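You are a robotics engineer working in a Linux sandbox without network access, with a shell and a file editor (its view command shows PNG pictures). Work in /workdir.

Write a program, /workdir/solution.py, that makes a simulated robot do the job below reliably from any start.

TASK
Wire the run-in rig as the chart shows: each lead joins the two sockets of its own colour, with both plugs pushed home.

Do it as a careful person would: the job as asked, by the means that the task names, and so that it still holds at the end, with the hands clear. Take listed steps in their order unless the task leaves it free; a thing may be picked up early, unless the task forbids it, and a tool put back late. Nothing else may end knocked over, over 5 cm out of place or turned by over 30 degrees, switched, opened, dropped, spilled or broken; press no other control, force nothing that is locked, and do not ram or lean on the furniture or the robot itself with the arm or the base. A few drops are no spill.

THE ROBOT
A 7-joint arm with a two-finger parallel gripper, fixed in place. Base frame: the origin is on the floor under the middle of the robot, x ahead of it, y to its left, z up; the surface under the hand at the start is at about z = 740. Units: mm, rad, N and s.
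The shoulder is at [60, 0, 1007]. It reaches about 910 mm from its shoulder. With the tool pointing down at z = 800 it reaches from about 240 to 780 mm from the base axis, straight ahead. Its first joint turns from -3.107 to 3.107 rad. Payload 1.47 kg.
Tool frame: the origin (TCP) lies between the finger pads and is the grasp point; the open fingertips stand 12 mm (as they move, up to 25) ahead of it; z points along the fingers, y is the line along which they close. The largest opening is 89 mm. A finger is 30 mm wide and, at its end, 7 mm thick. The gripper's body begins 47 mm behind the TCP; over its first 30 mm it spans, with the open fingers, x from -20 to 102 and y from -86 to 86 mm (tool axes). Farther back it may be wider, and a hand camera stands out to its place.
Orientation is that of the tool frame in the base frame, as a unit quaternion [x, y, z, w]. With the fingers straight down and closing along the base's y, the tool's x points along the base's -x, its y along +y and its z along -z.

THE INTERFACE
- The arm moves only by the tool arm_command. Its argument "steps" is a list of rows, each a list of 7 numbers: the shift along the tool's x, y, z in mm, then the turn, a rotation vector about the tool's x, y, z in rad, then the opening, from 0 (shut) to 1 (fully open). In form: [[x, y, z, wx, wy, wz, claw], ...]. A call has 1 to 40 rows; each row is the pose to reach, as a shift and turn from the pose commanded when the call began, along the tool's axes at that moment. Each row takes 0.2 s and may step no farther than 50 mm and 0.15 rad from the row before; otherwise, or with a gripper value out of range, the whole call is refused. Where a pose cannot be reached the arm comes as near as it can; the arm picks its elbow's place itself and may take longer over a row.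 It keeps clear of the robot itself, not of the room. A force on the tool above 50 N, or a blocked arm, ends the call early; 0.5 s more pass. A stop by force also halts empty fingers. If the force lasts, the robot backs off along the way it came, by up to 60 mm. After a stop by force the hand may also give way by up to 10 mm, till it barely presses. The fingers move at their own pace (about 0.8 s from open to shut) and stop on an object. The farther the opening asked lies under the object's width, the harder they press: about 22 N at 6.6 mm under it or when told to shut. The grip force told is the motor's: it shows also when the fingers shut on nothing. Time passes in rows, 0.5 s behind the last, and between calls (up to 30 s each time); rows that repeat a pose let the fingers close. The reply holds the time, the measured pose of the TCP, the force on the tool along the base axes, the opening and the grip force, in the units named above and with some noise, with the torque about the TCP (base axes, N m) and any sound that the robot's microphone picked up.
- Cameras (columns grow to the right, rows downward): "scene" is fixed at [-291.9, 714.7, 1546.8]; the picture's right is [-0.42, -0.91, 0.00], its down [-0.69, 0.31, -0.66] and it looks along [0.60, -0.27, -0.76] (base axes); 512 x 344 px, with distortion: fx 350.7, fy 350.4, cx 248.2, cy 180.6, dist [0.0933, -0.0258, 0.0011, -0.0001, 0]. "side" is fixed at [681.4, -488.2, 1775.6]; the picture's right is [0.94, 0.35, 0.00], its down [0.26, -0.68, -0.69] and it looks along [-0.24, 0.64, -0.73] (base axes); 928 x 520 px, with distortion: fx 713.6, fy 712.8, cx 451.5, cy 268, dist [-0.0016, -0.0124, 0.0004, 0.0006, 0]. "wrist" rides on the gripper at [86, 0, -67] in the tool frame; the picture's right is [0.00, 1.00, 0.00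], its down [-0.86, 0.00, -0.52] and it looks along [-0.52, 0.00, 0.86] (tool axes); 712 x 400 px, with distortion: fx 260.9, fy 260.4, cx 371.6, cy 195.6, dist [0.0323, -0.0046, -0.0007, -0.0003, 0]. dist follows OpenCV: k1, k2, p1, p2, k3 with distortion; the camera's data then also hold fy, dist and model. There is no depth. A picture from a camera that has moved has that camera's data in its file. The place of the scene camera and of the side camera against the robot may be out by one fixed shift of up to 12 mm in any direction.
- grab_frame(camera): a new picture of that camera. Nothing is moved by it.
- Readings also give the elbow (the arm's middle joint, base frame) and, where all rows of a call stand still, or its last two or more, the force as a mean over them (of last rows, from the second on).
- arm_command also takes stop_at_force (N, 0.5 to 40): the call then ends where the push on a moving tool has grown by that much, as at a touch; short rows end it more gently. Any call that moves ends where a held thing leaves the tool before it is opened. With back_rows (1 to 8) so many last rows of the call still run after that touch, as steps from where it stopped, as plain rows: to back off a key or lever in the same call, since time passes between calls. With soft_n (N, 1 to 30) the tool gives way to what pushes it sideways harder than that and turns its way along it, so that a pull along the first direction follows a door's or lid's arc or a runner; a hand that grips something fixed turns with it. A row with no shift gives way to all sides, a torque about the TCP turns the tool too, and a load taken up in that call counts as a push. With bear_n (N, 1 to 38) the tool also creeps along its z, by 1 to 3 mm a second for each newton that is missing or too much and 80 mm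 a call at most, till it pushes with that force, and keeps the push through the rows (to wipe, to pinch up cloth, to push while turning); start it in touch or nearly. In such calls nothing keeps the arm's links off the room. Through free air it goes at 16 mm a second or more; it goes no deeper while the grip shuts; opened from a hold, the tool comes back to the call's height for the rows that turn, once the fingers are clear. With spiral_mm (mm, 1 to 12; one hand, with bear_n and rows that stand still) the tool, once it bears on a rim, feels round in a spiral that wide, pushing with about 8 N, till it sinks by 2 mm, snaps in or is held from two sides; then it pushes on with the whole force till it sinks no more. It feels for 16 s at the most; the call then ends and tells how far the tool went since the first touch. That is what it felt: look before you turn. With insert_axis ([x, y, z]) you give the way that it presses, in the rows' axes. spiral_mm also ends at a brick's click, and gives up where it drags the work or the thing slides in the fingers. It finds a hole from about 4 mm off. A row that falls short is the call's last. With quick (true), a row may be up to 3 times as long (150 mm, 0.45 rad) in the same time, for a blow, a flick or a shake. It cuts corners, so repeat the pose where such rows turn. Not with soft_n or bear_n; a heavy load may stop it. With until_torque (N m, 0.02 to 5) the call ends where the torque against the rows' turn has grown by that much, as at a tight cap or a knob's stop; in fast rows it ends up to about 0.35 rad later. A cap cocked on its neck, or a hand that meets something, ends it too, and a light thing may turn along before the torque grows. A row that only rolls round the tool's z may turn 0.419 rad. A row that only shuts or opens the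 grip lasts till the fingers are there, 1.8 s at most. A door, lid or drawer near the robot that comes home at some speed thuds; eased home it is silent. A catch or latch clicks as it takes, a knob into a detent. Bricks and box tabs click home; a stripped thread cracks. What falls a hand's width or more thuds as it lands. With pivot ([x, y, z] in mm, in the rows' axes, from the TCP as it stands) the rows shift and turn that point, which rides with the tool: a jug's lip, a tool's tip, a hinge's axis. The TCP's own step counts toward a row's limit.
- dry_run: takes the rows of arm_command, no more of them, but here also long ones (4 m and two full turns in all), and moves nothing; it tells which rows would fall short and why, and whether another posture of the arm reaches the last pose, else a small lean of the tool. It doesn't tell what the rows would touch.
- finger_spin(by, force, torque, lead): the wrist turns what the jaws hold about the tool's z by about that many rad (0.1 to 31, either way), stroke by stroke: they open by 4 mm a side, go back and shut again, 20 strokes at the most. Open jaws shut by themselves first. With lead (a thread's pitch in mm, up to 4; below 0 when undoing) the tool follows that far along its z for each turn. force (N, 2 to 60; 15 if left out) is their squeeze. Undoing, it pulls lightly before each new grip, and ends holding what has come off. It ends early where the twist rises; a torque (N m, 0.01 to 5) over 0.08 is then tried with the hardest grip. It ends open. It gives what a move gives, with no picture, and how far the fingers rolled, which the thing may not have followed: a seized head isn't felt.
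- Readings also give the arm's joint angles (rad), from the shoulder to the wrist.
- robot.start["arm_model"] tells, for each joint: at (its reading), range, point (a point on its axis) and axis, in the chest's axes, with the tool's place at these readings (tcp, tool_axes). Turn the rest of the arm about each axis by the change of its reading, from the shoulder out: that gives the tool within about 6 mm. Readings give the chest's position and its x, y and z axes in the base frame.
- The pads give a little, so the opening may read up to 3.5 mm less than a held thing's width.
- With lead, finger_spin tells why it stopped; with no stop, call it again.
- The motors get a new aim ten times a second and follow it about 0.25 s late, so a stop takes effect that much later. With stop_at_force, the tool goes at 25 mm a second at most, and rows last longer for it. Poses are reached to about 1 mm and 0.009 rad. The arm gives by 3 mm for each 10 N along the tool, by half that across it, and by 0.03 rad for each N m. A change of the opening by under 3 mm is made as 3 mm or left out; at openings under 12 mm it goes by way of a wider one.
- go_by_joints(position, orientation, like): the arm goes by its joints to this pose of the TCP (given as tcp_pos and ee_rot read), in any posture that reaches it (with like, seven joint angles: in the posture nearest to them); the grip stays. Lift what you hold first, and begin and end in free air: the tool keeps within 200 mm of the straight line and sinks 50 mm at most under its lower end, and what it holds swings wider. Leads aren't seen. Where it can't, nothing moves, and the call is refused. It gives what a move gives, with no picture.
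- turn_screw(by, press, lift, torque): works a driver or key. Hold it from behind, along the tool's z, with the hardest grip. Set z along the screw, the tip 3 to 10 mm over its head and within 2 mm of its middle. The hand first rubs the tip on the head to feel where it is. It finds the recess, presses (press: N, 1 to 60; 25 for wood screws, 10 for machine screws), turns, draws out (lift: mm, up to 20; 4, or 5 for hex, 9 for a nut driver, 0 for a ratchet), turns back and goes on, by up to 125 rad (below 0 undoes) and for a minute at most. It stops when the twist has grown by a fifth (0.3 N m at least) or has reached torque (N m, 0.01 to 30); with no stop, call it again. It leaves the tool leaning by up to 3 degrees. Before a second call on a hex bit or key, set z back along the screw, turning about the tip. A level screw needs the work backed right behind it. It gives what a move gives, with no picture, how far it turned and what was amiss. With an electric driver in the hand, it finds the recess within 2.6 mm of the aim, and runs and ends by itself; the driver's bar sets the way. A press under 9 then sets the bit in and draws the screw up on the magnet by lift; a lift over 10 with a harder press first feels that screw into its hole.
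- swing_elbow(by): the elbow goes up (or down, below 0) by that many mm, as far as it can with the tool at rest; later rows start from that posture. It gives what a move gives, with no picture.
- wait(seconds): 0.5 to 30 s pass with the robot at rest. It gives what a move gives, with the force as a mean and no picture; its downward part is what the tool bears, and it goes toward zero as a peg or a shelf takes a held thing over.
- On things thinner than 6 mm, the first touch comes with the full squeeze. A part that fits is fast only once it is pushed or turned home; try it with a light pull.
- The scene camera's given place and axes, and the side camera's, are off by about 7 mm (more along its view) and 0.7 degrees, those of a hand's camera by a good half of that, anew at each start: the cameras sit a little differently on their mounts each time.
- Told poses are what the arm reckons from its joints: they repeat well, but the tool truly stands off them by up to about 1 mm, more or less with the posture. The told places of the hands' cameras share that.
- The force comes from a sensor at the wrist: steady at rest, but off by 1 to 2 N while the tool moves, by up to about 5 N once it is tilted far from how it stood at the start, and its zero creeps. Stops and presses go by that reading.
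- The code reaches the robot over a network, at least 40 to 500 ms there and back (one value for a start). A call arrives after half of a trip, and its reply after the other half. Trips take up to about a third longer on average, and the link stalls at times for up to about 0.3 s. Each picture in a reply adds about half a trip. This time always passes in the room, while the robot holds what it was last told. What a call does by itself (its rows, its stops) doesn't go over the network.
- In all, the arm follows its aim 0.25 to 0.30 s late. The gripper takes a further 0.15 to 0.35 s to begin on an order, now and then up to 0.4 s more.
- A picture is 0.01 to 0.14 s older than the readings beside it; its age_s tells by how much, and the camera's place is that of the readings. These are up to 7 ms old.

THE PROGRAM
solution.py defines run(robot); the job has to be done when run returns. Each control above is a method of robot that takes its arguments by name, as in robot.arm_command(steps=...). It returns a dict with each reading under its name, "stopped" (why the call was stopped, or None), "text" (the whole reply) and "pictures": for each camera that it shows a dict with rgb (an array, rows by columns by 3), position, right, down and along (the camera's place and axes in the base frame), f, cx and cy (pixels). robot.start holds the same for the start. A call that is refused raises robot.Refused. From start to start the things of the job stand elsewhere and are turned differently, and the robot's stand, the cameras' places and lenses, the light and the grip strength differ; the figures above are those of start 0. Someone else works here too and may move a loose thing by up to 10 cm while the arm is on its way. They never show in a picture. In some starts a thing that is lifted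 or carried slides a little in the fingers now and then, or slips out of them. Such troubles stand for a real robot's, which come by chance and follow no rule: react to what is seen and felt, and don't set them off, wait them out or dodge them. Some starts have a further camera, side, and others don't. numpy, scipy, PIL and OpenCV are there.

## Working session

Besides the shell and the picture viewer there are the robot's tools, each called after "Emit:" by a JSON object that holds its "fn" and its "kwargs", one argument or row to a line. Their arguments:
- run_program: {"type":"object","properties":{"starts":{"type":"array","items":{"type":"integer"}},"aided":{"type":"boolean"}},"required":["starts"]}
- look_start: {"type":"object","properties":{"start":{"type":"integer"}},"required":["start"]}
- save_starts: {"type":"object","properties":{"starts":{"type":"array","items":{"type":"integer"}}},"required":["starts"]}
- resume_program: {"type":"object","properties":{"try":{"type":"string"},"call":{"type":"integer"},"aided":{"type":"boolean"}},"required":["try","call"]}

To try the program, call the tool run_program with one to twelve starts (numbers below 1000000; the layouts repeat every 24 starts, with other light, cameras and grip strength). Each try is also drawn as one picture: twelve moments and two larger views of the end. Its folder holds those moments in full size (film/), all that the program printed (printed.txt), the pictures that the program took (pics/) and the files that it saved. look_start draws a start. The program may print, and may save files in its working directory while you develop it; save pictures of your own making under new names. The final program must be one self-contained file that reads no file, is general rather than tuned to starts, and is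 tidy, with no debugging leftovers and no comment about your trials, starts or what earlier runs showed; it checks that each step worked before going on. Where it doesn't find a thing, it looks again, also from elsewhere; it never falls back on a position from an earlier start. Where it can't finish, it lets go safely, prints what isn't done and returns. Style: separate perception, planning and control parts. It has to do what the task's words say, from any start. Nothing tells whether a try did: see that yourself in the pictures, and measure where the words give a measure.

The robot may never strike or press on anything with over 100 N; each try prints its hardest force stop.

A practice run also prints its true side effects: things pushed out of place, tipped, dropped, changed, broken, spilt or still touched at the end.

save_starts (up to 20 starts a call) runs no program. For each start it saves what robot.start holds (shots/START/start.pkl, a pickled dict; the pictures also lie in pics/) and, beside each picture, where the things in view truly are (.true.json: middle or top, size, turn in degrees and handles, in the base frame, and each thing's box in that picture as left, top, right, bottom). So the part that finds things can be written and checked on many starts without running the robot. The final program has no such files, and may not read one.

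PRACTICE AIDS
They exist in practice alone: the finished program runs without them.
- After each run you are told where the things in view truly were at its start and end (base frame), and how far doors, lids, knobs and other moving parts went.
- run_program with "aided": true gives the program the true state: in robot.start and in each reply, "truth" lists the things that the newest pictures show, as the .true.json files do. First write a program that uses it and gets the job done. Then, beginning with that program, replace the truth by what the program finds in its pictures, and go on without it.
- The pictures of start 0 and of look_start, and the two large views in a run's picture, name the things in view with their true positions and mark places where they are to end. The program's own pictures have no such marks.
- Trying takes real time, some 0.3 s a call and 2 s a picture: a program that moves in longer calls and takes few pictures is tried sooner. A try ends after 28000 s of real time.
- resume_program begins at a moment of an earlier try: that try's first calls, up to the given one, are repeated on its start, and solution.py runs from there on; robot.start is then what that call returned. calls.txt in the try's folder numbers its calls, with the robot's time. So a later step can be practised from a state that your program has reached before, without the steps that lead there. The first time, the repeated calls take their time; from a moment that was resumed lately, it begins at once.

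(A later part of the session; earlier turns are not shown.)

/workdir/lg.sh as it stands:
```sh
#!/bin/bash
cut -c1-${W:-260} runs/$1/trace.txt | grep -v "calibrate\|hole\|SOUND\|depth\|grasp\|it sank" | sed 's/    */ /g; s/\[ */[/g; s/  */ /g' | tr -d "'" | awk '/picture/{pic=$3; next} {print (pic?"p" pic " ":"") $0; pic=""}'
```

View /workdir/tmp/m.png

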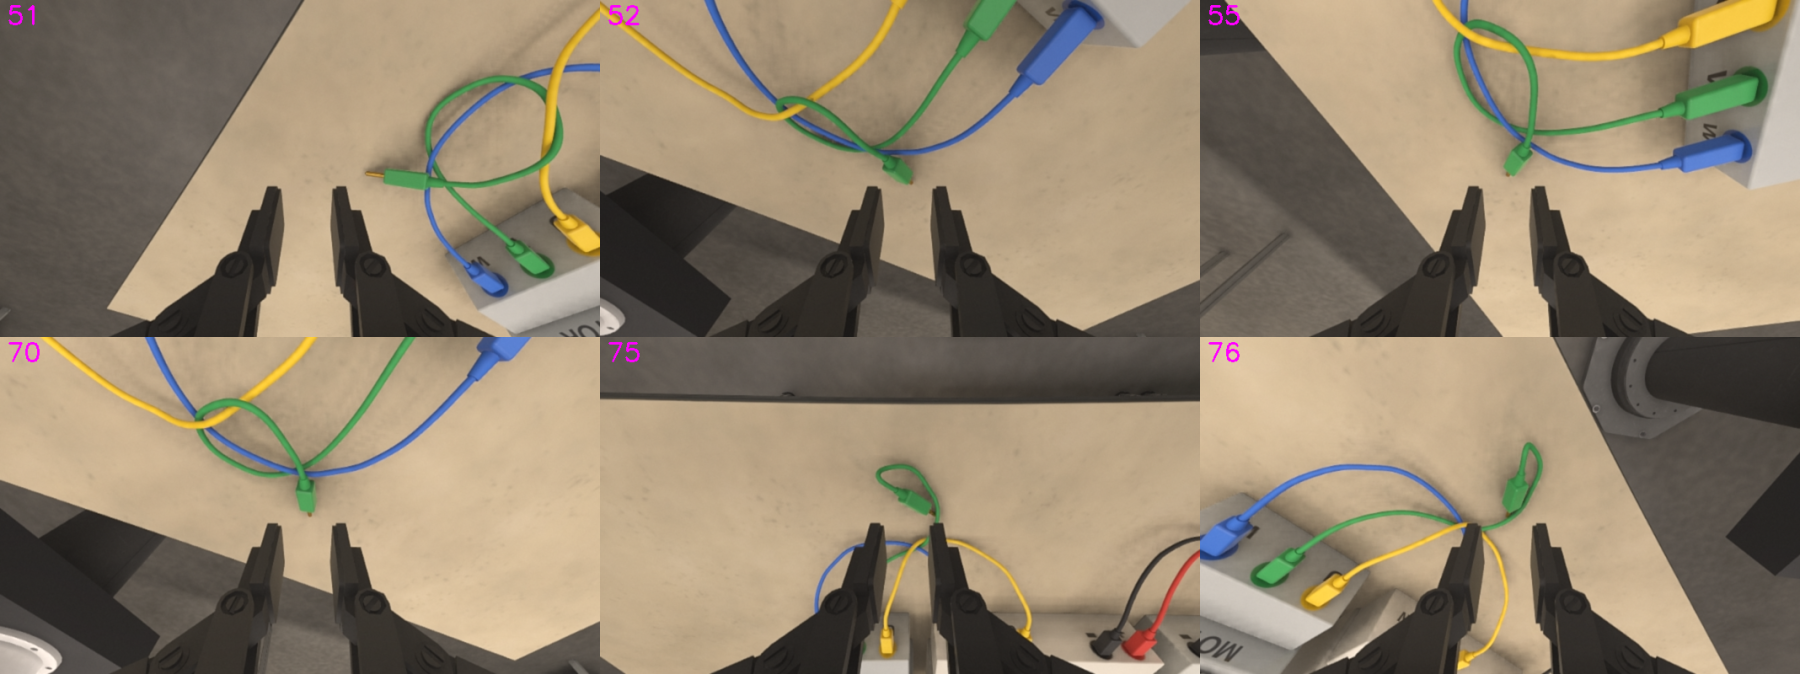

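Emit:
{"fn": "run_program", "kwargs": {
  "starts": [494,495,496,497,498,499,500,501],
  "aided": false
}}

```text
start 494: the program ran to its end; ended at 649 s after 284 calls; force stops 0; side effects: none; picture: runs/035_start494/film.png
truly, at the start (base frame, mm): red lead middle [58.0, 583.0, 743.0]; red plug middle [102.0, 686.0, 746.0], turned -54.0 degrees; red plug middle [170.0, 592.0, 746.0], turned -54.0 degrees; black lead middle [254.0, 440.0, 743.0]; black plug middle [237.0, 550.0, 746.0], turned -23.0 degrees; black plug middle [344.0, 506.0, 746.0], turned -22.0 degrees; yellow lead middle [292.0, 313.0, 743.0]; yellow plug middle [339.0, 414.0, 746.0], turned -56.0 degrees; yellow plug middle [404.0, 317.0, 746.0], turned -56.0 degrees; green lead middle [385.0, 163.0, 743.0]; green plug middle [420.0, 269.0, 746.0], turned -49.0 degrees; green plug middle [496.0, 182.0, 746.0], turned -49.0 degrees; blue lead middle [669.0, 79.0, 743.0]; blue plug middle [643.0, 187.0, 746.0], turned -18.0 degrees; blue plug middle [754.0, 152.0, 746.0], turned -18.0 degrees
truly, at the end (base frame, mm): red lead middle [295.0, 472.0, 776.0]; red plug middle [281.0, 578.0, 786.0], turned -45.0 degrees; red plug middle [363.0, 497.0, 786.0], turned -138.0 degrees; black lead middle [281.0, 445.0, 772.0]; black plug middle [307.0, 552.0, 786.0], turned -45.0 degrees; black plug middle [389.0, 471.0, 786.0], turned -45.0 degrees; yellow lead middle [450.0, 282.0, 774.0]; yellow plug middle [458.0, 402.0, 786.0], turned -45.0 degrees; yellow plug middle [570.0, 290.0, 786.0], turned -45.0 degrees; green lead middle [477.0, 257.0, 769.0]; green plug middle [484.0, 376.0, 786.0], turned -45.0 degrees; green plug middle [596.0, 264.0, 786.0],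 turned -45.0 degrees; blue lead middle [503.0, 230.0, 772.0]; blue plug middle [510.0, 349.0, 786.0], turned -45.0 degrees; blue plug middle [622.0, 238.0, 786.0], turned -45.0 degrees
Trying again: a black plug is not where it was seen
All ten plugs are home.

start 495: the program ran to its end; ended at 605 s after 269 calls; force stops 0; side effects: none; picture: runs/035_start495/film.png
truly, at the start (base frame, mm): red lead middle [69.0, 660.0, 743.0]; red plug middle [119.0, 760.0, 746.0], turned -58.0 degrees; red plug middle [181.0, 662.0, 746.0], turned -58.0 degrees; black lead middle [151.0, 491.0, 743.0]; black plug middle [223.0, 576.0, 746.0], turned -71.0 degrees; black plug middle [260.0, 466.0, 746.0], turned -71.0 degrees; yellow lead middle [257.0, 366.0, 743.0]; yellow plug middle [330.0, 451.0, 746.0], turned -72.0 degrees; yellow plug middle [366.0, 341.0, 746.0], turned -72.0 degrees; green lead middle [398.0, 217.0, 743.0]; green plug middle [422.0, 326.0, 746.0], turned -44.0 degrees; green plug middle [506.0, 246.0, 746.0], turned -44.0 degrees; blue lead middle [619.0, 71.0, 743.0]; blue plug middle [580.0, 176.0, 746.0], turned -11.0 degrees; blue plug middle [694.0, 155.0, 746.0], turned -10.0 degrees
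truly, at the end (base frame, mm): red lead middle [219.0, 507.0, 773.0]; red plug middle [246.0, 614.0, 786.0], turned -45.0 degrees; red plug middle [327.0, 533.0, 786.0], turned -45.0 degrees; black lead middle [246.0, 481.0, 771.0]; black plug middle [272.0, 588.0, 786.0], turned -45.0 degrees; black plug middle [353.0, 506.0, 786.0], turned -45.0 degrees; yellow lead middle [414.0, 317.0, 775.0]; yellow plug middle [423.0, 437.0, 786.0], turned -45.0 degrees; yellow plug middle [534.0, 326.0, 786.0], turned -45.0 degrees; green lead middle [441.0, 292.0, 771.0]; green plug middle [449.0, 411.0, 786.0], turned -45.0 degrees; green plug middle [561.0, 299.0, 786.0], turned -45.0 degrees; blue lead middle [467.0, 265.0, 773.0]; blue plug middle [475.0, 385.0, 786.0], turned -45.0 degrees; blue plug middle [587.0, 273.0, 786.0], turned -45.0 degrees
All ten plugs are home.

start 496: the program ran to its end; ended at 804 s after 308 calls; force stops 0; side effects: none; picture: runs/035_start496/film.png
truly, at the start (base frame, mm): red lead middle [218.0, 281.0, 742.0]; red plug middle [235.0, 392.0, 746.0], turned -41.0 degrees; red plug middle [325.0, 315.0, 747.0], turned -38.0 degrees; black lead middle [341.0, 263.0, 745.0]; black plug middle [412.0, 328.0, 746.0], turned -74.0 degrees; black plug middle [443.0, 217.0, 746.0], turned -74.0 degrees; yellow lead middle [532.0, 135.0, 743.0]; yellow plug middle [536.0, 247.0, 746.0], turned -33.0 degrees; yellow plug middle [633.0, 183.0, 746.0], turned -33.0 degrees; green lead middle [563.0, 32.0, 743.0]; green plug middle [527.0, 138.0, 747.0], turned -13.0 degrees; green plug middle [640.0, 113.0, 746.0], turned -13.0 degrees; blue lead middle [688.0, -82.0, 743.0]; blue plug middle [679.0, 30.0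, 746.0], turned -27.0 degrees; blue plug middle [783.0, -22.0, 746.0], turned -27.0 degrees
truly, at the end (base frame, mm): red lead middle [361.0, 366.0, 772.0]; red plug middle [387.0, 473.0, 786.0], turned -45.0 degrees; red plug middle [469.0, 391.0, 786.0], turned -45.0 degrees; black lead middle [385.0, 355.0, 773.0]; black plug middle [413.0, 446.0, 786.0], turned -45.0 degrees; black plug middle [495.0, 365.0, 786.0], turned -45.0 degrees; yellow lead middle [556.0, 177.0, 769.0]; yellow plug middle [564.0, 296.0, 786.0], turned -45.0 degrees; yellow plug middle [676.0, 184.0, 786.0], turned -45.0 degrees; green lead middle [582.0, 151.0, 771.0]; green plug middle [590.0, 270.0, 786.0], turned -45.0 degrees; green plug middle [702.0, 158.0, 786.0], turned -45.0 degrees; blue lead middle [608.0, 124.0, 773.0]; blue plug middle [616.0, 243.0, 786.0], turned -45.0 degrees; blue plug middle [728.0, 132.0, 786.0], turned -45.0 degrees
Trying again: no way to grip a red plug
All ten plugs are home.

start 497: the program ran to its end; ended at 978 s after 364 calls; force stops 0; side effects: none; picture: runs/035_start497/film.png
truly, at the start (base frame, mm): red lead middle [119.0, 657.0, 743.0]; red plug middle [187.0, 746.0, 746.0], turned -68.0 degrees; red plug middle [230.0, 638.0, 746.0], turned -68.0 degrees; black lead middle [201.0, 463.0, 743.0]; black plug middle [282.0, 540.0, 746.0], turned -78.0 degrees; black plug middle [307.0, 427.0, 746.0], turned -78.0 degrees; yellow lead middle [361.0, 378.0, 747.0]; yellow plug middle [366.0, 493.0, 746.0], turned -36.0 degrees; yellow plug middle [460.0, 424.0, 746.0], turned -36.0 degrees; green lead middle [312.0, 274.0, 743.0]; green plug middle [355.0, 377.0, 746.0], turned -54.0 degrees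; green plug middle [424.0, 283.0, 746.0], turned -54.0 degrees; blue lead middle [499.0, 120.0, 743.0]; blue plug middle [532.0, 227.0, 746.0], turned -48.0 degrees; blue plug middle [610.0, 140.0, 746.0], turned -48.0 degrees
truly, at the end (base frame, mm): red lead middle [290.0, 507.0, 772.0]; red plug middle [316.0, 614.0, 786.0], turned -45.0 degrees; red plug middle [398.0, 533.0, 786.0], turned -45.0 degrees; black lead middle [317.0, 481.0, 770.0]; black plug middle [343.0, 588.0, 786.0], turned -45.0 degrees; black plug middle [424.0, 506.0, 786.0], turned -45.0 degrees; yellow lead middle [488.0, 314.0, 775.0]; yellow plug middle [493.0, 437.0, 786.0], turned -45.0 degrees; yellow plug middle [605.0, 325.0, 786.0], turned -45.0 degrees; green lead middle [511.0, 292.0, 774.0]; green plug middle [520.0, 411.0, 786.0], turned -45.0 degrees; green plug middle [631.0, 299.0, 786.0], turned -45.0 degrees; blue lead middle [538.0, 266.0, 770.0]; blue plug middle [546.0, 385.0, 786.0], turned -45.0 degrees; blue plug middle [657.0, 273.0, 786.0], turned -45.0 degrees
Trying again: no way to grip a green plug
All ten plugs are home.

start 498: the program ran to its end; ended at 837 s after 342 calls; force stops 0; side effects: none; picture: runs/035_start498/film.png
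truly, at the start (base frame, mm): red lead middle [19.0, 475.0, 743.0]; red plug middle [44.0, 584.0, 746.0], turned -44.0 degrees; red plug middle [127.0, 504.0, 746.0], turned -44.0 degrees; black lead middle [104.0, 388.0, 744.0]; black plug middle [166.0, 481.0, 746.0], turned -65.0 degrees; black plug middle [216.0, 376.0, 747.0], turned -65.0 degrees; yellow lead middle [205.0, 357.0, 743.0]; yellow plug middle [270.0, 448.0, 746.0], turned -67.0 degrees; yellow plug middle [316.0, 341.0, 746.0], turned -67.0 degrees; green lead middle [332.0, 150.0, 743.0]; green plug middle [387.0, 248.0, 746.0], turned -61.0 degrees; green plug middle [444.0, 147.0, 746.0], turned -61.0 degrees; blue lead middle [483.0, 83.0, 743.0]; blue plug middle [563.0, 161.0, 746.0], turned -77.0 degrees; blue plug middle [589.0, 48.0, 746.0], turned -77.0 degrees
truly, at the end (base frame, mm): red lead middle [219.0, 436.0, 775.0]; red plug middle [246.0, 543.0, 786.0], turned -45.0 degrees; red plug middle [327.0, 462.0, 786.0], turned -45.0 degrees; black lead middle [246.0, 409.0, 774.0]; black plug middle [272.0, 517.0, 786.0], turned -45.0 degrees; black plug middle [353.0, 436.0, 786.0], turned -45.0 degrees; yellow lead middle [415.0, 247.0, 772.0]; yellow plug middle [423.0, 366.0, 786.0], turned -45.0 degrees; yellow plug middle [534.0, 255.0, 786.0], turned -45.0 degrees; green lead middle [441.0, 221.0, 770.0]; green plug middle [449.0, 340.0, 786.0], turned -45.0 degrees; green plug middle [561.0, 229.0, 786.0], turned -45.0 degrees; blue lead middle [467.0, 194.0, 773.0]; blue plug middle [475.0, 314.0, 786.0], turned -45.0 degrees; blue plug middle [587.0, 202.0, 786.0], turned -45.0 degrees
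All ten plugs are home.

start 499: the program ran to its end; ended at 790 s after 341 calls; force stops 0; side effects: none; picture: runs/035_start499/film.png
truly, at the start (base frame, mm): red lead middle [242.0, 502.0, 743.0]; red plug middle [273.0, 610.0, 746.0], turned -47.0 degrees; red plug middle [352.0, 525.0, 746.0], turned -47.0 degrees; black lead middle [223.0, 419.0, 744.0]; black plug middle [277.0, 518.0, 747.0], turned -59.0 degrees; black plug middle [334.0, 416.0, 746.0], turned -60.0 degrees; yellow lead middle [382.0, 259.0, 744.0]; yellow plug middle [398.0, 370.0, 746.0], turned -40.0 degrees; yellow plug middle [489.0, 294.0, 747.0], turned -39.0 degrees; green lead middle [495.0, 238.0, 743.0]; green plug middle [475.0, 348.0, 746.0], turned -21.0 degrees; green plug middle [583.0, 307.0, 746.0], turned -21.0 degrees; blue lead middle [569.0, 112.0, 743.0]; blue plug middle [590.0, 221.0, 746.0], turned -42.0 degrees; blue plug middle [676.0, 143.0, 746.0], turned -42.0 degrees
truly, at the end (base frame, mm): red lead middle [326.0, 472.0, 769.0]; red plug middle [352.0, 578.0, 786.0], turned -45.0 degrees; red plug middle [433.0, 497.0, 786.0], turned -45.0 degrees; black lead middle [352.0, 445.0, 771.0]; black plug middle [378.0, 552.0, 786.0], turned -45.0 degrees; black plug middle [459.0, 471.0, 786.0], turned -45.0 degrees; yellow lead middle [540.0, 274.0, 769.0]; yellow plug middle [529.0, 402.0, 786.0], turned -45.0 degrees; yellow plug middle [641.0, 290.0, 786.0], turned -45.0 degrees; green lead middle [543.0, 265.0, 766.0]; green plug middle [555.0, 376.0, 786.0], turned -45.0 degrees; green plug middle [667.0, 264.0, 786.0], turned -45.0 degrees; blue lead middle [572.0, 242.0, 779.0]; blue plug middle [693.0, 238.0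, 786.0], turned -45.0 degrees; blue plug middle [581.0, 349.0, 786.0], turned -45.0 degrees
All ten plugs are home.

start 500: the program ran to its end; ended at 749 s after 323 calls; force stops 0; side effects: none; picture: runs/035_start500/film.png
truly, at the start (base frame, mm): red lead middle [282.0, 340.0, 743.0]; red plug middle [301.0, 451.0, 746.0], turned -41.0 degrees; red plug middle [388.0, 374.0, 746.0], turned -41.0 degrees; black lead middle [433.0, 328.0, 743.0]; black plug middle [471.0, 434.0, 746.0], turned -51.0 degrees; black plug middle [543.0, 344.0, 746.0], turned -51.0 degrees; yellow lead middle [509.0, 196.0, 744.0]; yellow plug middle [564.0, 294.0, 746.0], turned -61.0 degrees; yellow plug middle [621.0, 192.0, 746.0], turned -61.0 degrees; green lead middle [576.0, 148.0, 743.0]; green plug middle [598.0, 258.0, 746.0], turned -42.0 degrees; green plug middle [683.0, 180.0, 746.0], turned -42.0 degrees; blue lead middle [735.0, 47.0, 743.0]; blue plug middle [727.0, 158.0, 746.0], turned -27.0 degrees; blue plug middle [831.0, 106.0, 746.0], turned -27.0 degrees
truly, at the end (base frame, mm): red lead middle [414.0, 397.0, 770.0]; red plug middle [504.0, 427.0, 786.0], turned -45.0 degrees; red plug middle [423.0, 508.0, 786.0], turned -45.0 degrees; black lead middle [426.0, 373.0, 776.0]; black plug middle [449.0, 482.0, 786.0], turned -45.0 degrees; black plug middle [530.0, 400.0, 786.0], turned -45.0 degrees; yellow lead middle [592.0, 211.0, 771.0]; yellow plug middle [600.0, 331.0, 786.0], turned -44.0 degrees; yellow plug middle [711.0, 220.0, 786.0], turned -45.0 degrees; green lead middle [618.0, 186.0, 769.0]; green plug middle [626.0, 305.0, 786.0], turned -45.0 degrees; green plug middle [737.0, 193.0, 786.0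], turned -45.0 degrees; blue lead middle [644.0, 159.0, 774.0]; blue plug middle [652.0, 279.0, 786.0], turned -45.0 degrees; blue plug middle [764.0, 167.0, 786.0], turned -45.0 degrees
Trying again: a black plug is not where it was seen
All ten plugs are home.

start 501: the program ran to its end; ended at 694 s after 288 calls; force stops 0; side effects: none; picture: runs/035_start501/film.png
truly, at the start (base frame, mm): red lead middle [255.0, 587.0, 743.0]; red plug middle [222.0, 694.0, 746.0], turned -14.0 degrees; red plug middle [334.0, 666.0, 746.0], turned -14.0 degrees; black lead middle [345.0, 276.0, 743.0]; black plug middle [386.0, 379.0, 747.0], turned -56.0 degrees; black plug middle [460.0, 284.0, 747.0], turned -56.0 degrees; yellow lead middle [407.0, 339.0, 743.0]; yellow plug middle [377.0, 446.0, 746.0], turned -15.0 degrees; yellow plug middle [489.0, 416.0, 746.0], turned -15.0 degrees; green lead middle [482.0, 256.0, 744.0]; green plug middle [516.0, 359.0, 747.0], turned -49.0 degrees; green plug middle [588.0, 284.0, 746.0], turned -44.0 degrees; blue lead middle [533.0, 127.0, 743.0]; blue plug middle [612.0, 206.0, 746.0], turned -76.0 degrees; blue plug middle [640.0, 93.0, 746.0], turned -76.0 degrees
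truly, at the end (base frame, mm): red lead middle [391.0, 438.0, 780.0]; red plug middle [387.0, 543.0, 786.0], turned -45.0 degrees; red plug middle [469.0, 462.0, 786.0], turned 135.0 degrees; black lead middle [390.0, 408.0, 768.0]; black plug middle [414.0, 517.0, 786.0], turned -45.0 degrees; black plug middle [495.0, 436.0, 786.0], turned -45.0 degrees; yellow lead middle [558.0, 246.0, 768.0]; yellow plug middle [564.0, 366.0, 786.0], turned -115.0 degrees; yellow plug middle [676.0, 255.0, 786.0], turned -45.0 degrees; green lead middle [582.0, 222.0, 769.0]; green plug middle [590.0, 340.0, 786.0], turned -45.0 degrees; green plug middle [702.0, 228.0, 786.0], turned -45.0 degrees; blue lead middle [610.0, 195.0, 768.0]; blue plug middle [617.0, 314.0, 786.0], turned -45.0 degrees; blue plug middle [728.0, 202.0, 786.0], turned -45.0 degrees
All ten plugs are home.
```

```bash
cd /workdir; for s in 496 497; do echo == $s; W=170 ./lg.sh 035_start$s | grep -v "^p.* loose\| pick \|by joints\|search\| pin \| gap .* -\?0\.[0-4]" | head -70; done
```

```text
== 496
 54.9 loose *red [-168.4 173.7 7.4] h6 0.97 | *bla [-154.7 21.2 6.8] h-29 0.96 | *bla [-97.6 122. 6.6] h-29 0.96 | *yel [-66.9 -25.4 6.6] h10 0.98 ; kep
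 54.9 loose *bla [-97.3 121.8 6.8] h-29 0.98 | *bla [-154.3 21.8 6.9] h-30 0.96 | *yel [-43.6 -140. 6.4] h7 0.73 | *gre [-150.4 -96. 6.5] h31 0.95 | 
 54.9 loose *yel [-67.4 -24.3 6.8] h11 0.98 | *yel [-43.4 -137.8 6.7] h10 0.98 | *gre [-150.2 -94.5 7.3] h33 0.97 | *gre [-88.2 -192.4 6.8] h33 0.86 | *
 54.9 loose *yel [-43.7 -137.7 6.7] h12 0.98 | *yel [-67.3 -24.3 7.1] h12 0.98 | *gre [-88.5 -191.5 7.5] h32 0.96 ; kept 6
 54.9 loose *yel [-67.2 -24.2 6.8] h12 0.98 | *gre [-88. -192.7 6.6] h32 0.98 | *gre [-149.9 -94.4 6.6] h33 0.98 | *blu [-119.8 -278.5 6.7] h17 0.99 | *
 92.8 MOVE (yellow, [-67.2 -24.2 6.8] h12, 0.98, 4) [gre>yel, red>bla]
 118.5 shut 12.8 True force 28.0
 140.7 MOVE (red, [-169.6 173.7 6.9] h6, 0.95, 2) [gre>yel, red>bla]
 157.2 REFUSED go_by_joints it found no way there; nothing moved
 178.3 REFUSED go_by_joints it found no way there; nothing moved
 197.2 REFUSED go_by_joints it found no way there; nothing moved
 216.6 REFUSED go_by_joints it found no way there; nothing moved
 226.8 SETBACK no way to grip a red plug
 226.8 MOVE (red, [-178.1 289.9 7. ] h4, 0.98, 0) [gre>yel, red>bla]
 261.7 shut 12.8 True force 28.1
 284.6 SPIRAL
 303.1 MOVE (green, [-149.9 -94.4 6.6] h33, 0.98, 5) [gre>yel, red>bla]
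 338.2 shut 12.8 True force 27.8
 361.9 MOVE (green, [-80.6 -197.4 7. ] h-24, 0.97, 8) [red>bla]
 394.5 shut 12.8 True force 27.8
 416.3 MOVE (yellow, [-39.9 -138.5 7.1] h-5, 0.98, 7) [red>bla]
 447.3 shut 12.8 True force 27.9
 471.0 MOVE (blue, [-119.8 -278.5 6.7] h17, 0.99, 6) [red>bla]
 498.6 shut 12.8 True force 27.7
 537.8 MOVE (blue, [-103.7 -310. 6.6] h-63, 0.77, 9) [red>bla]
 563.6 shut 12.8 True force 28.2
 587.5 MOVE (black, [-97.2 122.6 6.7] h-33, 0.96, 1) [red>bla]
 621.4 shut 12.8 True force 28.1
 655.2 MOVE (black, [-150. 22.9 6.5] h-58, 0.93, 3) []
 678.6 shut 12.8 True force 27.4
 703.5 MOVE (red, [-79.7 185.2 7.9] h-6, 0.97, 2) []
 729.0 shut 12.8 True force 28.5
 752.3 MOVE None []
p45  770.6 gap 8 -0.5
== 497
 50.5 loose *red [-56.3 319.4 6.7] h-23 0.98 | *red [-10.2 425.9 6.6] h-22 0.98 | *bla [-89.2 213.2 6.8] h-32 0.95 | *bla [-151. 115.9 6.3] h-33 0.94 | *ye
 50.5 loose *bla [-150.8 115.8 6.2] h-34 0.98 | *bla [-89. 212.9 7.4] h-31 0.95 | *yel [-63.3 120.3 6.8] h9 0.99 | *yel [-45.5 5.7 6.7] h8 0.98 | *gre [-
 50.5 loose *yel [-63.6 120.5 6.7] h9 0.99 | *yel [-45.4 6.1 6.6] h9 0.99 ; kept 8
 50.5 loose *yel [-45.7 6. 7. ] h9 0.98 | *yel [-63.4 120.5 7. ] h8 0.97 ; kept 8
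 50.5 loose *blu [-134.6 -184.8 6.8] h-3 0.99 | *blu [-141.1 -300.3 6.9] h-4 0.99 ; kept 8
 50.5 MOVE (blue, [-134.6 -184.8 6.8] h-3, 0.99, 6) [bla>yel, yel>gre]
 103.4 shut 12.8 True force 25.4
 143.0 MOVE (blue, [-135.5 -298.6 6.6] h-66, 0.78, 9) [bla>yel, yel>gre]
 169.5 shut 12.8 True force 16.3
 173.8 set down [-100. -240. 6.5] h0
 190.7 MOVE (blue, [-96.5 -241.3 7. ] h-31, 0.99, 9) [bla>yel, yel>gre]
 230.3 shut 13.2 True force 16.1
 254.1 MOVE (black, [-150.8 115.8 6.2] h-34, 0.98, 3) [bla>yel, yel>gre]
 288.9 shut 12.8 True force 16.2
 303.6 set down [-100. 160. 6.5] h0
 320.5 MOVE (yellow, [-35.9 7.9 6.7] h-8, 0.99, 7) [yel>gre]
 353.2 shut 12.8 True force 16.8
 394.2 MOVE (yellow, [-88.6 63.3 6.6] h56, 0.99, 4) [yel>gre]
 427.8 shut 12.8 True force 16.4
p24  437.4 NO BODY
 452.7 MOVE (green, [-170.2 -67.8 6.2] h-9, 0.99, 8) []
 512.2 SETBACK no way to grip a green plug
 512.2 MOVE (green, [-153.4 45.4 6.9] h-9, 0.97, 5) []
 550.4 shut 12.8 True force 16.7
 588.9 MOVE (green, [-169. -100.5 6.6] h-53, 0.99, 8) []
 614.2 shut 13.2 True force 17.6
 641.9 MOVE (black, [-85.8 218. 6.9] h-15, 0.96, 1) []
 671.8 shut 12.8 True force 26.1
 707.0 MOVE (black, [-91.2 149.3 6.6] h8, 0.98, 3) []
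 731.9 shut 13.2 True force 17.2
 760.4 gap 3 5.6
p45  780.4 gap 3 4.6
 780.4 gap 3 4.0
 801.6 shut 13.2 True force 16.7
p46  810.5 gap 3 0.5
 810.5 MOVE (red, [-56.3 319.3 7.8] h-22, 0.98, 2) []
 838.6 shut 12.8 True force 17.1
 879.6 MOVE (red, [-60.8 346.3 6.6] h49, 0.96, 0) []
 903.8 shut 12.8 True force 17.3
 930.6 MOVE None []
 951.8 gap 6 -0.6
```

Emit:
{"fn": "run_program", "kwargs": {
  "starts": [502,503,504,506,507,508,509,514],
  "aided": false
}}

```text
start 502: the program ran to its end; ended at 637 s after 278 calls; force stops 0; side effects: none; picture: runs/036_start502/film.png
truly, at the start (base frame, mm): red lead middle [106.0, 617.0, 743.0]; red plug middle [191.0, 690.0, 746.0], turned -81.0 degrees; red plug middle [210.0, 576.0, 746.0], turned -81.0 degrees; black lead middle [188.0, 446.0, 743.0]; black plug middle [264.0, 528.0, 746.0], turned -74.0 degrees; black plug middle [297.0, 417.0, 746.0], turned -74.0 degrees; yellow lead middle [353.0, 248.0, 743.0]; yellow plug middle [345.0, 360.0, 746.0], turned -27.0 degrees; yellow plug middle [448.0, 306.0, 746.0], turned -27.0 degrees; green lead middle [492.0, 186.0, 743.0]; green plug middle [513.0, 296.0, 746.0], turned -42.0 degrees; green plug middle [599.0, 219.0, 746.0], turned -42.0 degrees; blue lead middle [750.0, 62.0, 743.0]; blue plug middle [753.0, 173.0, 746.0], turned -33.0 degrees; blue plug middle [851.0, 110.0, 746.0], turned -33.0 degrees
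truly, at the end (base frame, mm): red lead middle [290.0, 436.0, 773.0]; red plug middle [317.0, 543.0, 786.0], turned -45.0 degrees; red plug middle [398.0, 462.0, 786.0], turned -45.0 degrees; black lead middle [317.0, 410.0, 771.0]; black plug middle [343.0, 517.0, 786.0], turned -45.0 degrees; black plug middle [424.0, 436.0, 786.0], turned -45.0 degrees; yellow lead middle [485.0, 247.0, 772.0]; yellow plug middle [494.0, 366.0, 786.0], turned -45.0 degrees; yellow plug middle [605.0, 255.0, 786.0], turned -45.0 degrees; green lead middle [512.0, 221.0, 769.0]; green plug middle [520.0, 340.0, 786.0], turned -45.0 degrees; green plug middle [631.0, 228.0, 786.0], turned -45.0 degrees; blue lead middle [538.0, 194.0, 774.0]; blue plug middle [546.0, 314.0, 786.0], turned -45.0 degrees; blue plug middle [658.0, 202.0, 786.0], turned -45.0 degrees
All ten plugs are home.

start 503: the program ran to its end; ended at 698 s after 294 calls; force stops 0; side effects: none; picture: runs/036_start503/film.png
truly, at the start (base frame, mm): red lead middle [121.0, 616.0, 743.0]; red plug middle [183.0, 710.0, 746.0], turned -64.0 degrees; red plug middle [233.0, 605.0, 746.0], turned -64.0 degrees; black lead middle [306.0, 265.0, 744.0]; black plug middle [294.0, 376.0, 746.0], turned -26.0 degrees; black plug middle [401.0, 326.0, 747.0], turned -27.0 degrees; yellow lead middle [393.0, 289.0, 743.0]; yellow plug middle [390.0, 400.0, 746.0], turned -29.0 degrees; yellow plug middle [491.0, 343.0, 746.0], turned -30.0 degrees; green lead middle [489.0, 174.0, 743.0]; green plug middle [519.0, 282.0, 746.0], turned -47.0 degrees; green plug middle [598.0, 197.0, 746.0], turned -47.0 degrees; blue lead middle [501.0, -23.0, 740.0]; blue plug middle [513.0, 88.0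, 746.0], turned -38.0 degrees; blue plug middle [605.0, 17.0, 746.0], turned -38.0 degrees
truly, at the end (base frame, mm): red lead middle [290.0, 436.0, 773.0]; red plug middle [317.0, 543.0, 786.0], turned -45.0 degrees; red plug middle [398.0, 462.0, 786.0], turned -45.0 degrees; black lead middle [317.0, 410.0, 771.0]; black plug middle [343.0, 517.0, 786.0], turned -45.0 degrees; black plug middle [424.0, 436.0, 786.0], turned -45.0 degrees; yellow lead middle [484.0, 249.0, 769.0]; yellow plug middle [494.0, 366.0, 786.0], turned -45.0 degrees; yellow plug middle [605.0, 255.0, 786.0], turned -45.0 degrees; green lead middle [513.0, 221.0, 767.0]; green plug middle [520.0, 340.0, 786.0], turned -45.0 degrees; green plug middle [631.0, 228.0, 786.0], turned -45.0 degrees; blue lead middle [538.0, 194.0, 772.0]; blue plug middle [546.0, 314.0, 786.0], turned -45.0 degrees; blue plug middle [658.0, 202.0, 786.0], turned -45.0 degrees
All ten plugs are home.

start 504: the program ran to its end; ended at 706 s after 287 calls; force stops 0; side effects: none; picture: runs/036_start504/film.png
truly, at the start (base frame, mm): red lead middle [74.0, 641.0, 743.0]; red plug middle [58.0, 751.0, 746.0], turned -23.0 degrees; red plug middle [165.0, 706.0, 746.0], turned -23.0 degrees; black lead middle [121.0, 495.0, 743.0]; black plug middle [211.0, 562.0, 746.0], turned -84.0 degrees; black plug middle [223.0, 447.0, 747.0], turned -85.0 degrees; yellow lead middle [212.0, 413.0, 743.0]; yellow plug middle [262.0, 513.0, 746.0], turned -58.0 degrees; yellow plug middle [324.0, 415.0, 746.0], turned -58.0 degrees; green lead middle [324.0, 295.0, 743.0]; green plug middle [365.0, 400.0, 746.0], turned -53.0 degrees; green plug middle [435.0, 307.0, 746.0],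 turned -53.0 degrees; blue lead middle [553.0, 83.0, 743.0]; blue plug middle [585.0, 190.0, 746.0], turned -48.0 degrees; blue plug middle [663.0, 104.0, 746.0], turned -48.0 degrees
truly, at the end (base frame, mm): red lead middle [219.0, 506.0, 775.0]; red plug middle [246.0, 614.0, 786.0], turned -45.0 degrees; red plug middle [327.0, 533.0, 786.0], turned -45.0 degrees; black lead middle [246.0, 480.0, 774.0]; black plug middle [272.0, 588.0, 786.0], turned -45.0 degrees; black plug middle [353.0, 506.0, 786.0], turned -45.0 degrees; yellow lead middle [414.0, 317.0, 773.0]; yellow plug middle [423.0, 437.0, 786.0], turned -45.0 degrees; yellow plug middle [534.0, 325.0, 786.0], turned -45.0 degrees; green lead middle [441.0, 292.0, 771.0]; green plug middle [449.0, 411.0, 786.0], turned -45.0 degrees; green plug middle [561.0, 299.0, 786.0], turned -45.0 degrees; blue lead middle [467.0, 265.0, 775.0]; blue plug middle [475.0, 385.0, 786.0], turned -45.0 degrees; blue plug middle [587.0, 273.0, 786.0], turned -45.0 degrees
All ten plugs are home.

start 506: the program ran to its end; ended at 638 s after 282 calls; force stops 0; side effects: none; picture: runs/036_start506/film.png
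truly, at the start (base frame, mm): red lead middle [233.0, 336.0, 743.0]; red plug middle [267.0, 442.0, 746.0], turned -49.0 degrees; red plug middle [344.0, 355.0, 746.0], turned -49.0 degrees; black lead middle [327.0, 185.0, 744.0]; black plug middle [338.0, 296.0, 746.0], turned -34.0 degrees; black plug middle [430.0, 228.0, 746.0], turned -37.0 degrees; yellow lead middle [393.0, 180.0, 743.0]; yellow plug middle [420.0, 289.0, 746.0], turned -44.0 degrees; yellow plug middle [502.0, 207.0, 746.0], turned -45.0 degrees; green lead middle [445.0, 53.0, 743.0]; green plug middle [509.0, 144.0, 746.0], turned -67.0 degrees; green plug middle [556.0, 38.0, 746.0], turned -67.0 degrees; blue lead middle [748.0, -46.0, 743.0]; blue plug middle [758.0, 65.0, 746.0], turned -36.0 degrees; blue plug middle [852.0, -3.0, 746.0], turned -36.0 degrees
truly, at the end (base frame, mm): red lead middle [326.0, 331.0, 774.0]; red plug middle [352.0, 437.0, 786.0], turned -45.0 degrees; red plug middle [433.0, 356.0, 786.0], turned -45.0 degrees; black lead middle [350.0, 321.0, 771.0]; black plug middle [459.0, 330.0, 786.0], turned -45.0 degrees; black plug middle [378.0, 411.0, 786.0], turned -45.0 degrees; yellow lead middle [520.0, 141.0, 772.0]; yellow plug middle [529.0, 260.0, 786.0], turned -45.0 degrees; yellow plug middle [641.0, 149.0, 786.0], turned -45.0 degrees; green lead middle [548.0, 115.0, 769.0]; green plug middle [555.0, 234.0, 786.0], turned -45.0 degrees; green plug middle [667.0, 123.0, 786.0], turned -45.0 degrees; blue lead middle [573.0, 88.0, 774.0]; blue plug middle [581.0, 208.0, 786.0], turned -45.0 degrees; blue plug middle [693.0, 96.0, 786.0], turned -45.0 degrees
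All ten plugs are home.

start 507: the program ran to its end; ended at 752 s after 292 calls; force stops 0; side effects: none; picture: runs/036_start507/film.png
truly, at the start (base frame, mm): red lead middle [66.0, 434.0, 742.0]; red plug middle [88.0, 543.0, 746.0], turned -43.0 degrees; red plug middle [174.0, 464.0, 747.0], turned -42.0 degrees; black lead middle [160.0, 475.0, 743.0]; black plug middle [182.0, 584.0, 746.0], turned -42.0 degrees; black plug middle [267.0, 506.0, 746.0], turned -42.0 degrees; yellow lead middle [276.0, 386.0, 743.0]; yellow plug middle [319.0, 488.0, 746.0], turned -54.0 degrees; yellow plug middle [387.0, 394.0, 746.0], turned -54.0 degrees; green lead middle [352.0, 226.0, 743.0]; green plug middle [391.0, 331.0, 746.0], turned -52.0 degrees; green plug middle [463.0, 239.0, 746.0], turned -52.0 degrees; blue lead middle [447.0, 119.0, 743.0]; blue plug middle [508.0, 213.0, 746.0], turned -64.0 degrees; blue plug middle [559.0, 108.0, 746.0], turned -64.0 degrees
truly, at the end (base frame, mm): red lead middle [220.0, 507.0, 773.0]; red plug middle [246.0, 614.0, 786.0], turned -45.0 degrees; red plug middle [327.0, 532.0, 786.0], turned -45.0 degrees; black lead middle [246.0, 481.0, 771.0]; black plug middle [272.0, 588.0, 786.0], turned -45.0 degrees; black plug middle [353.0, 506.0, 786.0], turned -45.0 degrees; yellow lead middle [415.0, 317.0, 772.0]; yellow plug middle [423.0, 437.0, 786.0], turned -45.0 degrees; yellow plug middle [535.0, 325.0, 786.0], turned -45.0 degrees; green lead middle [441.0, 292.0, 770.0]; green plug middle [449.0, 411.0, 786.0], turned -45.0 degrees; green plug middle [561.0, 299.0, 786.0], turned -45.0 degrees; blue lead middle [467.0, 265.0, 774.0]; blue plug middle [475.0, 385.0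, 786.0], turned -45.0 degrees; blue plug middle [587.0, 273.0, 786.0], turned -45.0 degrees
All ten plugs are home.

start 508: the program ran to its end; ended at 860 s after 358 calls; force stops 0; side effects: none; picture: runs/036_start508/film.png
truly, at the start (base frame, mm): red lead middle [207.0, 352.0, 743.0]; red plug middle [255.0, 453.0, 746.0], turned -57.0 degrees; red plug middle [320.0, 352.0, 747.0], turned -60.0 degrees; black lead middle [349.0, 331.0, 743.0]; black plug middle [329.0, 441.0, 746.0], turned -21.0 degrees; black plug middle [437.0, 399.0, 746.0], turned -21.0 degrees; yellow lead middle [539.0, 183.0, 743.0]; yellow plug middle [548.0, 279.0, 746.0], turned -28.0 degrees; yellow plug middle [651.0, 225.0, 746.0], turned -28.0 degrees; green lead middle [541.0, 24.0, 743.0]; green plug middle [531.0, 136.0, 746.0], turned -26.0 degrees; green plug middle [635.0, 85.0, 746.0], turned -26.0 degrees; blue lead middle [743.0, 15.0, 743.0]; blue plug middle [809.0, 105.0, 746.0], turned -68.0 degrees; blue plug middle [853.0, -2.0, 746.0], turned -68.0 degrees
truly, at the end (base frame, mm): red lead middle [361.0, 365.0, 772.0]; red plug middle [387.0, 473.0, 786.0], turned -45.0 degrees; red plug middle [469.0, 391.0, 786.0], turned -45.0 degrees; black lead middle [388.0, 340.0, 770.0]; black plug middle [413.0, 446.0, 786.0], turned -45.0 degrees; black plug middle [495.0, 365.0, 786.0], turned -45.0 degrees; yellow lead middle [552.0, 189.0, 763.0]; yellow plug middle [564.0, 296.0, 786.0], turned -45.0 degrees; yellow plug middle [676.0, 184.0, 786.0], turned -45.0 degrees; green lead middle [582.0, 150.0, 773.0]; green plug middle [590.0, 270.0, 786.0], turned -45.0 degrees; green plug middle [702.0, 158.0, 786.0],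 turned -45.0 degrees; blue lead middle [617.0, 168.0, 775.0]; blue plug middle [617.0, 243.0, 786.0], turned -45.0 degrees; blue plug middle [728.0, 132.0, 786.0], turned -46.0 degrees
All ten plugs are home.

start 509: the program ran to its end; ended at 744 s after 315 calls; force stops 0; side effects: none; picture: runs/036_start509/film.png
truly, at the start (base frame, mm): red lead middle [169.0, 402.0, 742.0]; red plug middle [177.0, 513.0, 746.0], turned -35.0 degrees; red plug middle [271.0, 446.0, 746.0], turned -35.0 degrees; black lead middle [249.0, 499.0, 743.0]; black plug middle [279.0, 585.0, 746.0], turned -45.0 degrees; black plug middle [361.0, 503.0, 746.0], turned -45.0 degrees; yellow lead middle [424.0, 240.0, 744.0]; yellow plug middle [466.0, 343.0, 746.0], turned -53.0 degrees; yellow plug middle [536.0, 251.0, 747.0], turned -54.0 degrees; green lead middle [489.0, 240.0, 743.0]; green plug middle [528.0, 346.0, 746.0], turned -51.0 degrees; green plug middle [600.0, 255.0, 746.0], turned -52.0 degrees; blue lead middle [692.0, 55.0, 743.0]; blue plug middle [675.0, 165.0, 746.0], turned -22.0 degrees; blue plug middle [782.0, 121.0, 746.0], turned -22.0 degrees
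truly, at the end (base frame, mm): red lead middle [332.0, 474.0, 762.0]; red plug middle [352.0, 579.0, 786.0], turned -45.0 degrees; red plug middle [433.0, 497.0, 786.0], turned -45.0 degrees; black lead middle [353.0, 457.0, 766.0]; black plug middle [378.0, 552.0, 786.0], turned -45.0 degrees; black plug middle [459.0, 471.0, 786.0], turned -45.0 degrees; yellow lead middle [521.0, 282.0, 772.0]; yellow plug middle [529.0, 402.0, 786.0], turned -45.0 degrees; yellow plug middle [640.0, 290.0, 786.0], turned -45.0 degrees; green lead middle [547.0, 257.0, 770.0]; green plug middle [555.0, 376.0, 786.0], turned -45.0 degrees; green plug middle [667.0, 264.0, 786.0], turned -45.0 degrees; blue lead middle [573.0, 230.0, 773.0]; blue plug middle [581.0, 349.0, 786.0], turned -45.0 degrees; blue plug middle [693.0, 238.0, 786.0], turned -45.0 degrees
All ten plugs are home.

start 514: the program ran to its end; ended at 684 s after 286 calls; force stops 0; side effects: none; picture: runs/036_start514/film.png
truly, at the start (base frame, mm): red lead middle [153.0, 635.0, 743.0]; red plug middle [198.0, 737.0, 746.0], turned -55.0 degrees; red plug middle [265.0, 642.0, 746.0], turned -55.0 degrees; black lead middle [210.0, 417.0, 743.0]; black plug middle [278.0, 506.0, 746.0], turned -69.0 degrees; black plug middle [320.0, 398.0, 746.0], turned -69.0 degrees; yellow lead middle [388.0, 303.0, 743.0]; yellow plug middle [424.0, 408.0, 746.0], turned -50.0 degrees; yellow plug middle [499.0, 319.0, 746.0], turned -50.0 degrees; green lead middle [419.0, 226.0, 744.0]; green plug middle [457.0, 331.0, 746.0], turned -50.0 degrees; green plug middle [530.0, 241.0, 746.0], turned -51.0 degrees; blue lead middle [525.0, 144.0, 743.0]; blue plug middle [608.0, 218.0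, 746.0], turned -79.0 degrees; blue plug middle [630.0, 104.0, 746.0], turned -79.0 degrees
truly, at the end (base frame, mm): red lead middle [290.0, 436.0, 772.0]; red plug middle [317.0, 543.0, 786.0], turned -45.0 degrees; red plug middle [398.0, 462.0, 786.0], turned -45.0 degrees; black lead middle [317.0, 410.0, 770.0]; black plug middle [343.0, 517.0, 786.0], turned -45.0 degrees; black plug middle [424.0, 436.0, 786.0], turned -45.0 degrees; yellow lead middle [486.0, 248.0, 768.0]; yellow plug middle [493.0, 366.0, 786.0], turned -45.0 degrees; yellow plug middle [605.0, 255.0, 786.0], turned -45.0 degrees; green lead middle [515.0, 220.0, 768.0]; green plug middle [520.0, 340.0, 786.0], turned -45.0 degrees; green plug middle [631.0, 229.0, 786.0], turned -45.0 degrees; blue lead middle [537.0, 203.0, 780.0]; blue plug middle [657.0, 203.0, 786.0], turned -45.0 degrees; blue plug middle [546.0, 314.0, 786.0], turned -45.0 degrees
Trying again: a green plug is not where it was seen
All ten plugs are home.
```

```bash
cd /workdir; W=190 ./lg.sh 035_start496 | sed -n '/140.7 MOVE/,/303.1 MOVE/p'; echo; W=190 ./lg.sh 035_start497 | sed -n '/394.2 MOVE/,/588.9 MOVE/p'
```

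```text
 140.7 MOVE (red, [-169.6 173.7 6.9] h6, 0.95, 2) [gre>yel, red>bla]
 140.7 pick (body, set 8, 26.0, 5.3, lean 0, direct, , 1.0 1.0 1.1, [-0.4 3. ])
 157.2 REFUSED go_by_joints it found no way there; nothing moved
 163.2 by joints [-0.433, 1.257, 1.925, 2.033, -1.126, 1.724, -0.126]
p11  169.6 loose *red [-178.3 289.9 7.1] h4 0.98 | *red [-168.7 172.5 7. ] h6 0.66 ; kept 7
 169.6 pick (body, set 8, 26.0, 5.3, lean 0, direct, , 1.0 1.0 2.1, [-0.4 3. ])
 178.3 REFUSED go_by_joints it found no way there; nothing moved
 182.1 by joints [-0.433, 1.244, 1.92, 2.032, -1.122, 1.723, -0.124]
p12  188.5 loose *red [-178.1 290.2 7.1] h4 0.98 | *red [-168.5 172.8 7.1] h6 0.69 ; kept 7
 188.5 pick (body, set 8, 26.0, 5.3, lean 0, direct, , 1.0 1.0 3.6, [-0.4 3. ])
 197.2 REFUSED go_by_joints it found no way there; nothing moved
 201.0 by joints [-0.435, 1.239, 1.918, 2.032, -1.121, 1.717, -0.129]
p13  207.4 loose *red [-178.3 289.7 7. ] h4 0.98 | *red [-168.7 172.3 7. ] h6 0.67 ; kept 7
 207.4 pick (body, set 8, 26.0, 5.3, lean 0, direct, , 1.0 1.0 7.6, [-0.4 3. ])
 216.6 REFUSED go_by_joints it found no way there; nothing moved
 220.4 by joints [-0.442, 1.241, 1.92, 2.037, -1.119, 1.714, -0.131]
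p14  226.8 loose *red [-178.1 289.9 7. ] h4 0.98 | *red [-168.5 172.6 7. ] h6 0.65 ; kept 7
 226.8 pick (body, set 8, 26.0, 5.3, lean 0, direct, , 1.0 1.0 13.6, [-0.4 3. ])
 226.8 SETBACK no way to grip a red plug
 226.8 MOVE (red, [-178.1 289.9 7. ] h4, 0.98, 0) [gre>yel, red>bla]
 226.8 pick (body, set 8, 26.0, 1.5, lean 0, direct, , 0.0 0.0 0.5, [-0. -2.8])
 243.9 by joints [1.468, -0.054, -0.304, 2.133, -0.019, 1.061, -2.82]
p15  246.8 loose *red [-177.9 291.1 6.9] h4 0.99 | *red [-168.9 173.4 7.2] h7 0.78 ; kept 7
 246.8 pick (body, set 8, 26.0, 1.5, lean 0, direct, , 0.0 0.0 0.0, [-0. -2.8])
 261.7 shut 12.8 True force 28.1
p16  273.5 pin [-0.6 -0. 0.4] pitch 0.9
 284.6 SPIRAL
p17  293.0 loose *bla [-98.1 122.6 6.7] h-29 0.87 ; kept 7
 293.0 gap 0 0.3
p18  303.1 loose *red [-167.9 169.4 6.9] h-5 0.74 | *bla [-155.6 22. 6.6] h-30 0.97 | *bla [-98.8 122.3 6.5] h-29 0.94 | *yel [-42.9 -137.6 6.6] h4 0.98 ; kept 4
 303.1 search red True
 303.1 MOVE (green, [-149.9 -94.4 6.6] h33, 0.98, 5) [gre>yel, red>bla]

 394.2 MOVE (yellow, [-88.6 63.3 6.6] h56, 0.99, 4) [yel>gre]
 394.2 pick (body, set 8, 26.0, 1.5, lean 0, direct, , 0.0 0.0 0.5, [0. 2.3])
 409.3 by joints [0.979, 0.227, -0.072, 1.796, 0.023, 1.121, 2.267]
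p23  412.6 loose *yel [-89. 62.2 6.8] h56 0.99 ; kept 6
 412.6 pick (body, set 8, 26.0, 1.5, lean 0, direct, , 0.0 0.0 0.0, [0. 2.3])
 427.8 shut 12.8 True force 16.4
p24  437.4 NO BODY
 437.4 pin [-0.6 -0. -0.4] pitch -0.1
p25  452.7 loose ; kept 6
 452.7 gap 4 0.1
 452.7 MOVE (green, [-170.2 -67.8 6.2] h-9, 0.99, 8) []
 452.7 pick (body, set 8, 26.0, 1.5, lean 0, direct, , 0.0 0.0 0.1, [-0.4 3. ])
 466.4 by joints [2.026, 1.114, -1.868, 2.046, 1.033, 1.599, 2.409]
p26  470.1 loose *gre [-171.1 -69.1 6.9] h-9 0.99 | *gre [-153.3 45. 6.9] h-9 0.97 ; kept 4
 470.1 pick (body, set 8, 26.0, 5.3, lean 0, direct, , 1.0 1.0 2.1, [-0.4 3. ])
 480.6 by joints [2.03, 1.1, -1.864, 2.049, 1.026, 1.59, 2.421]
p27  484.0 loose *gre [-171.1 -68.8 6.8] h-9 0.99 | *gre [-153.3 45.4 6.8] h-9 0.98 ; kept 4
 484.0 pick (body, set 8, 26.0, 5.3, lean 0, direct, , 1.0 1.0 3.6, [-0.4 3. ])
 494.6 by joints [2.035, 1.084, -1.857, 2.051, 1.014, 1.574, 2.428]
p28  497.8 loose *gre [-171. -68.7 6.8] h-9 0.99 | *gre [-153.3 45.5 6.8] h-9 0.97 ; kept 4
 497.8 pick (body, set 8, 26.0, 5.3, lean 0, direct, , 1.0 1.0 7.6, [-0.4 3. ])
 508.9 by joints [2.044, 1.066, -1.852, 2.053, 1.002, 1.56, 2.436]
p29  512.2 loose *gre [-171.1 -68.7 6.9] h-9 0.99 | *gre [-153.4 45.4 6.9] h-9 0.97 ; kept 4
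 512.2 pick (body, set 8, 26.0, 1.5, lean 0, direct, , 1.7 1.7 14.3, [-0.4 3. ])
 512.2 SETBACK no way to grip a green plug
 512.2 MOVE (green, [-153.4 45.4 6.9] h-9, 0.97, 5) []
 512.2 pick (body, set 8, 26.0, 1.5, lean 0, direct, , 0.0 0.0 0.6, [0. -2.9])
 531.5 by joints [0.956, 0.009, -0.045, 2.073, 0.003, 1.059, -2.855]
p30  534.7 loose *gre [-153.2 46.4 6.8] h-9 0.99 | *gre [-171.4 -67.7 6.8] h-9 0.97 ; kept 4
 534.7 pick (body, set 8, 26.0, 5.3, lean 0, direct, , 1.0 1.0 1.1, [0. -2.9])
 550.4 shut 12.8 True force 16.7
p31  562.4 pin [0.2 0. 0.1] pitch 0.1
p32  577.6 loose ; kept 5
 577.6 gap 5 -0.1
p33  588.9 loose *gre [-169. -100.5 6.6] h-53 0.99 ; kept 4
 588.9 search green True
 588.9 MOVE (green, [-169. -100.5 6.6] h-53, 0.99, 8) []
```

```bash
cd /workdir && for r in runs/035_* runs/036_*; do n=$(basename $r); echo == $n; W=150 ./lg.sh $n | grep -i "STOP\|SPIRAL\|SETBACK\|NO BODY\|NO PIN\|REFUSED\|SHORT\|IN THE WAY\|set down\|False\| gap [0-9] \(0\.[6-9]\|[1-9]\|None\)" | cut -c1-130; done
```

```text
== 035_start494
 485.3 SPIRAL
 502.1 SETBACK a black plug is not where it was seen
 550.3 SPIRAL
 603.5 SPIRAL
== 035_start495
== 035_start496
 157.2 REFUSED go_by_joints it found no way there; nothing moved
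 178.3 REFUSED go_by_joints it found no way there; nothing moved
 197.2 REFUSED go_by_joints it found no way there; nothing moved
 216.6 REFUSED go_by_joints it found no way there; nothing moved
 226.8 SETBACK no way to grip a red plug
 284.6 SPIRAL
== 035_start497
 173.8 set down [-100. -240. 6.5] h0
 303.6 set down [-100. 160. 6.5] h0
p24  437.4 NO BODY
 512.2 SETBACK no way to grip a green plug
 760.4 gap 3 5.6
p45  780.4 gap 3 4.6
 780.4 gap 3 4.0
== 035_start498
 421.6 SPIRAL
 535.2 set down [-100. 300. 6.5] h30
 747.7 gap 9 1.8
p48  766.0 gap 9 1.2
== 035_start499
 378.0 gap 3 0.7
 561.1 IN THE WAY green [-85.6 -7.5 6.6] h35 4
 561.1 IN THE WAY green [-85.6 -7.5 6.6] h35 4
 587.0 set down [-200. -80. 6.5] h65
p49  747.4 gap 0 0.7
== 035_start500
 112.0 set down [-120. -220. 6.5] h0
 119.4 STOP call 40 force [0.1, 0.3, 0.9] 12.8
p10  161.6 NO BODY
 377.2 SPIRAL
 405.4 SETBACK a black plug is not where it was seen
 503.8 SPIRAL
 511.6 gap 1 0.6
p34  536.3 gap 1 1.1
p45  697.2 gap 4 0.7
== 035_start501
 131.3 SHORT call 49
 358.3 set down [-100. 320. 6.5] h30
== 036_start502
 221.8 SPIRAL
 379.1 SPIRAL
 453.9 STOP call 193 force [-0.4, -0.1, 0.1] 27.3
 481.3 SPIRAL
 537.5 SPIRAL
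== 036_start503
 591.2 set down [-140. 40. 6.5] h-65
== 036_start504
 351.3 SPIRAL
== 036_start506
== 036_start507
 333.6 SPIRAL
 398.2 SPIRAL
 698.9 SPIRAL
== 036_start508
 125.8 SPIRAL
 239.2 SPIRAL
 384.7 IN THE WAY green [-147.1 -97.6 6.8] h19 4
 384.7 IN THE WAY green [-147.1 -97.6 6.8] h19 4
 411.3 set down [-140. 60. 6.5] h0
 673.5 set down [-120. -280. 6.5] h0
== 036_start509
 167.9 SPIRAL
 231.0 SPIRAL
 568.6 set down [-200. 140. 6.5] h0
 585.3 STOP call 243 force [0.2, 1.4, 1.5] 13.2
 667.0 gap 9 1.3
p44  685.1 gap 9 1.4
p45  713.1 gap 9 0.7
== 036_start514
 304.0 SETBACK a green plug is not where it was seen
 393.9 SPIRAL
 629.4 gap 9 1.8
```

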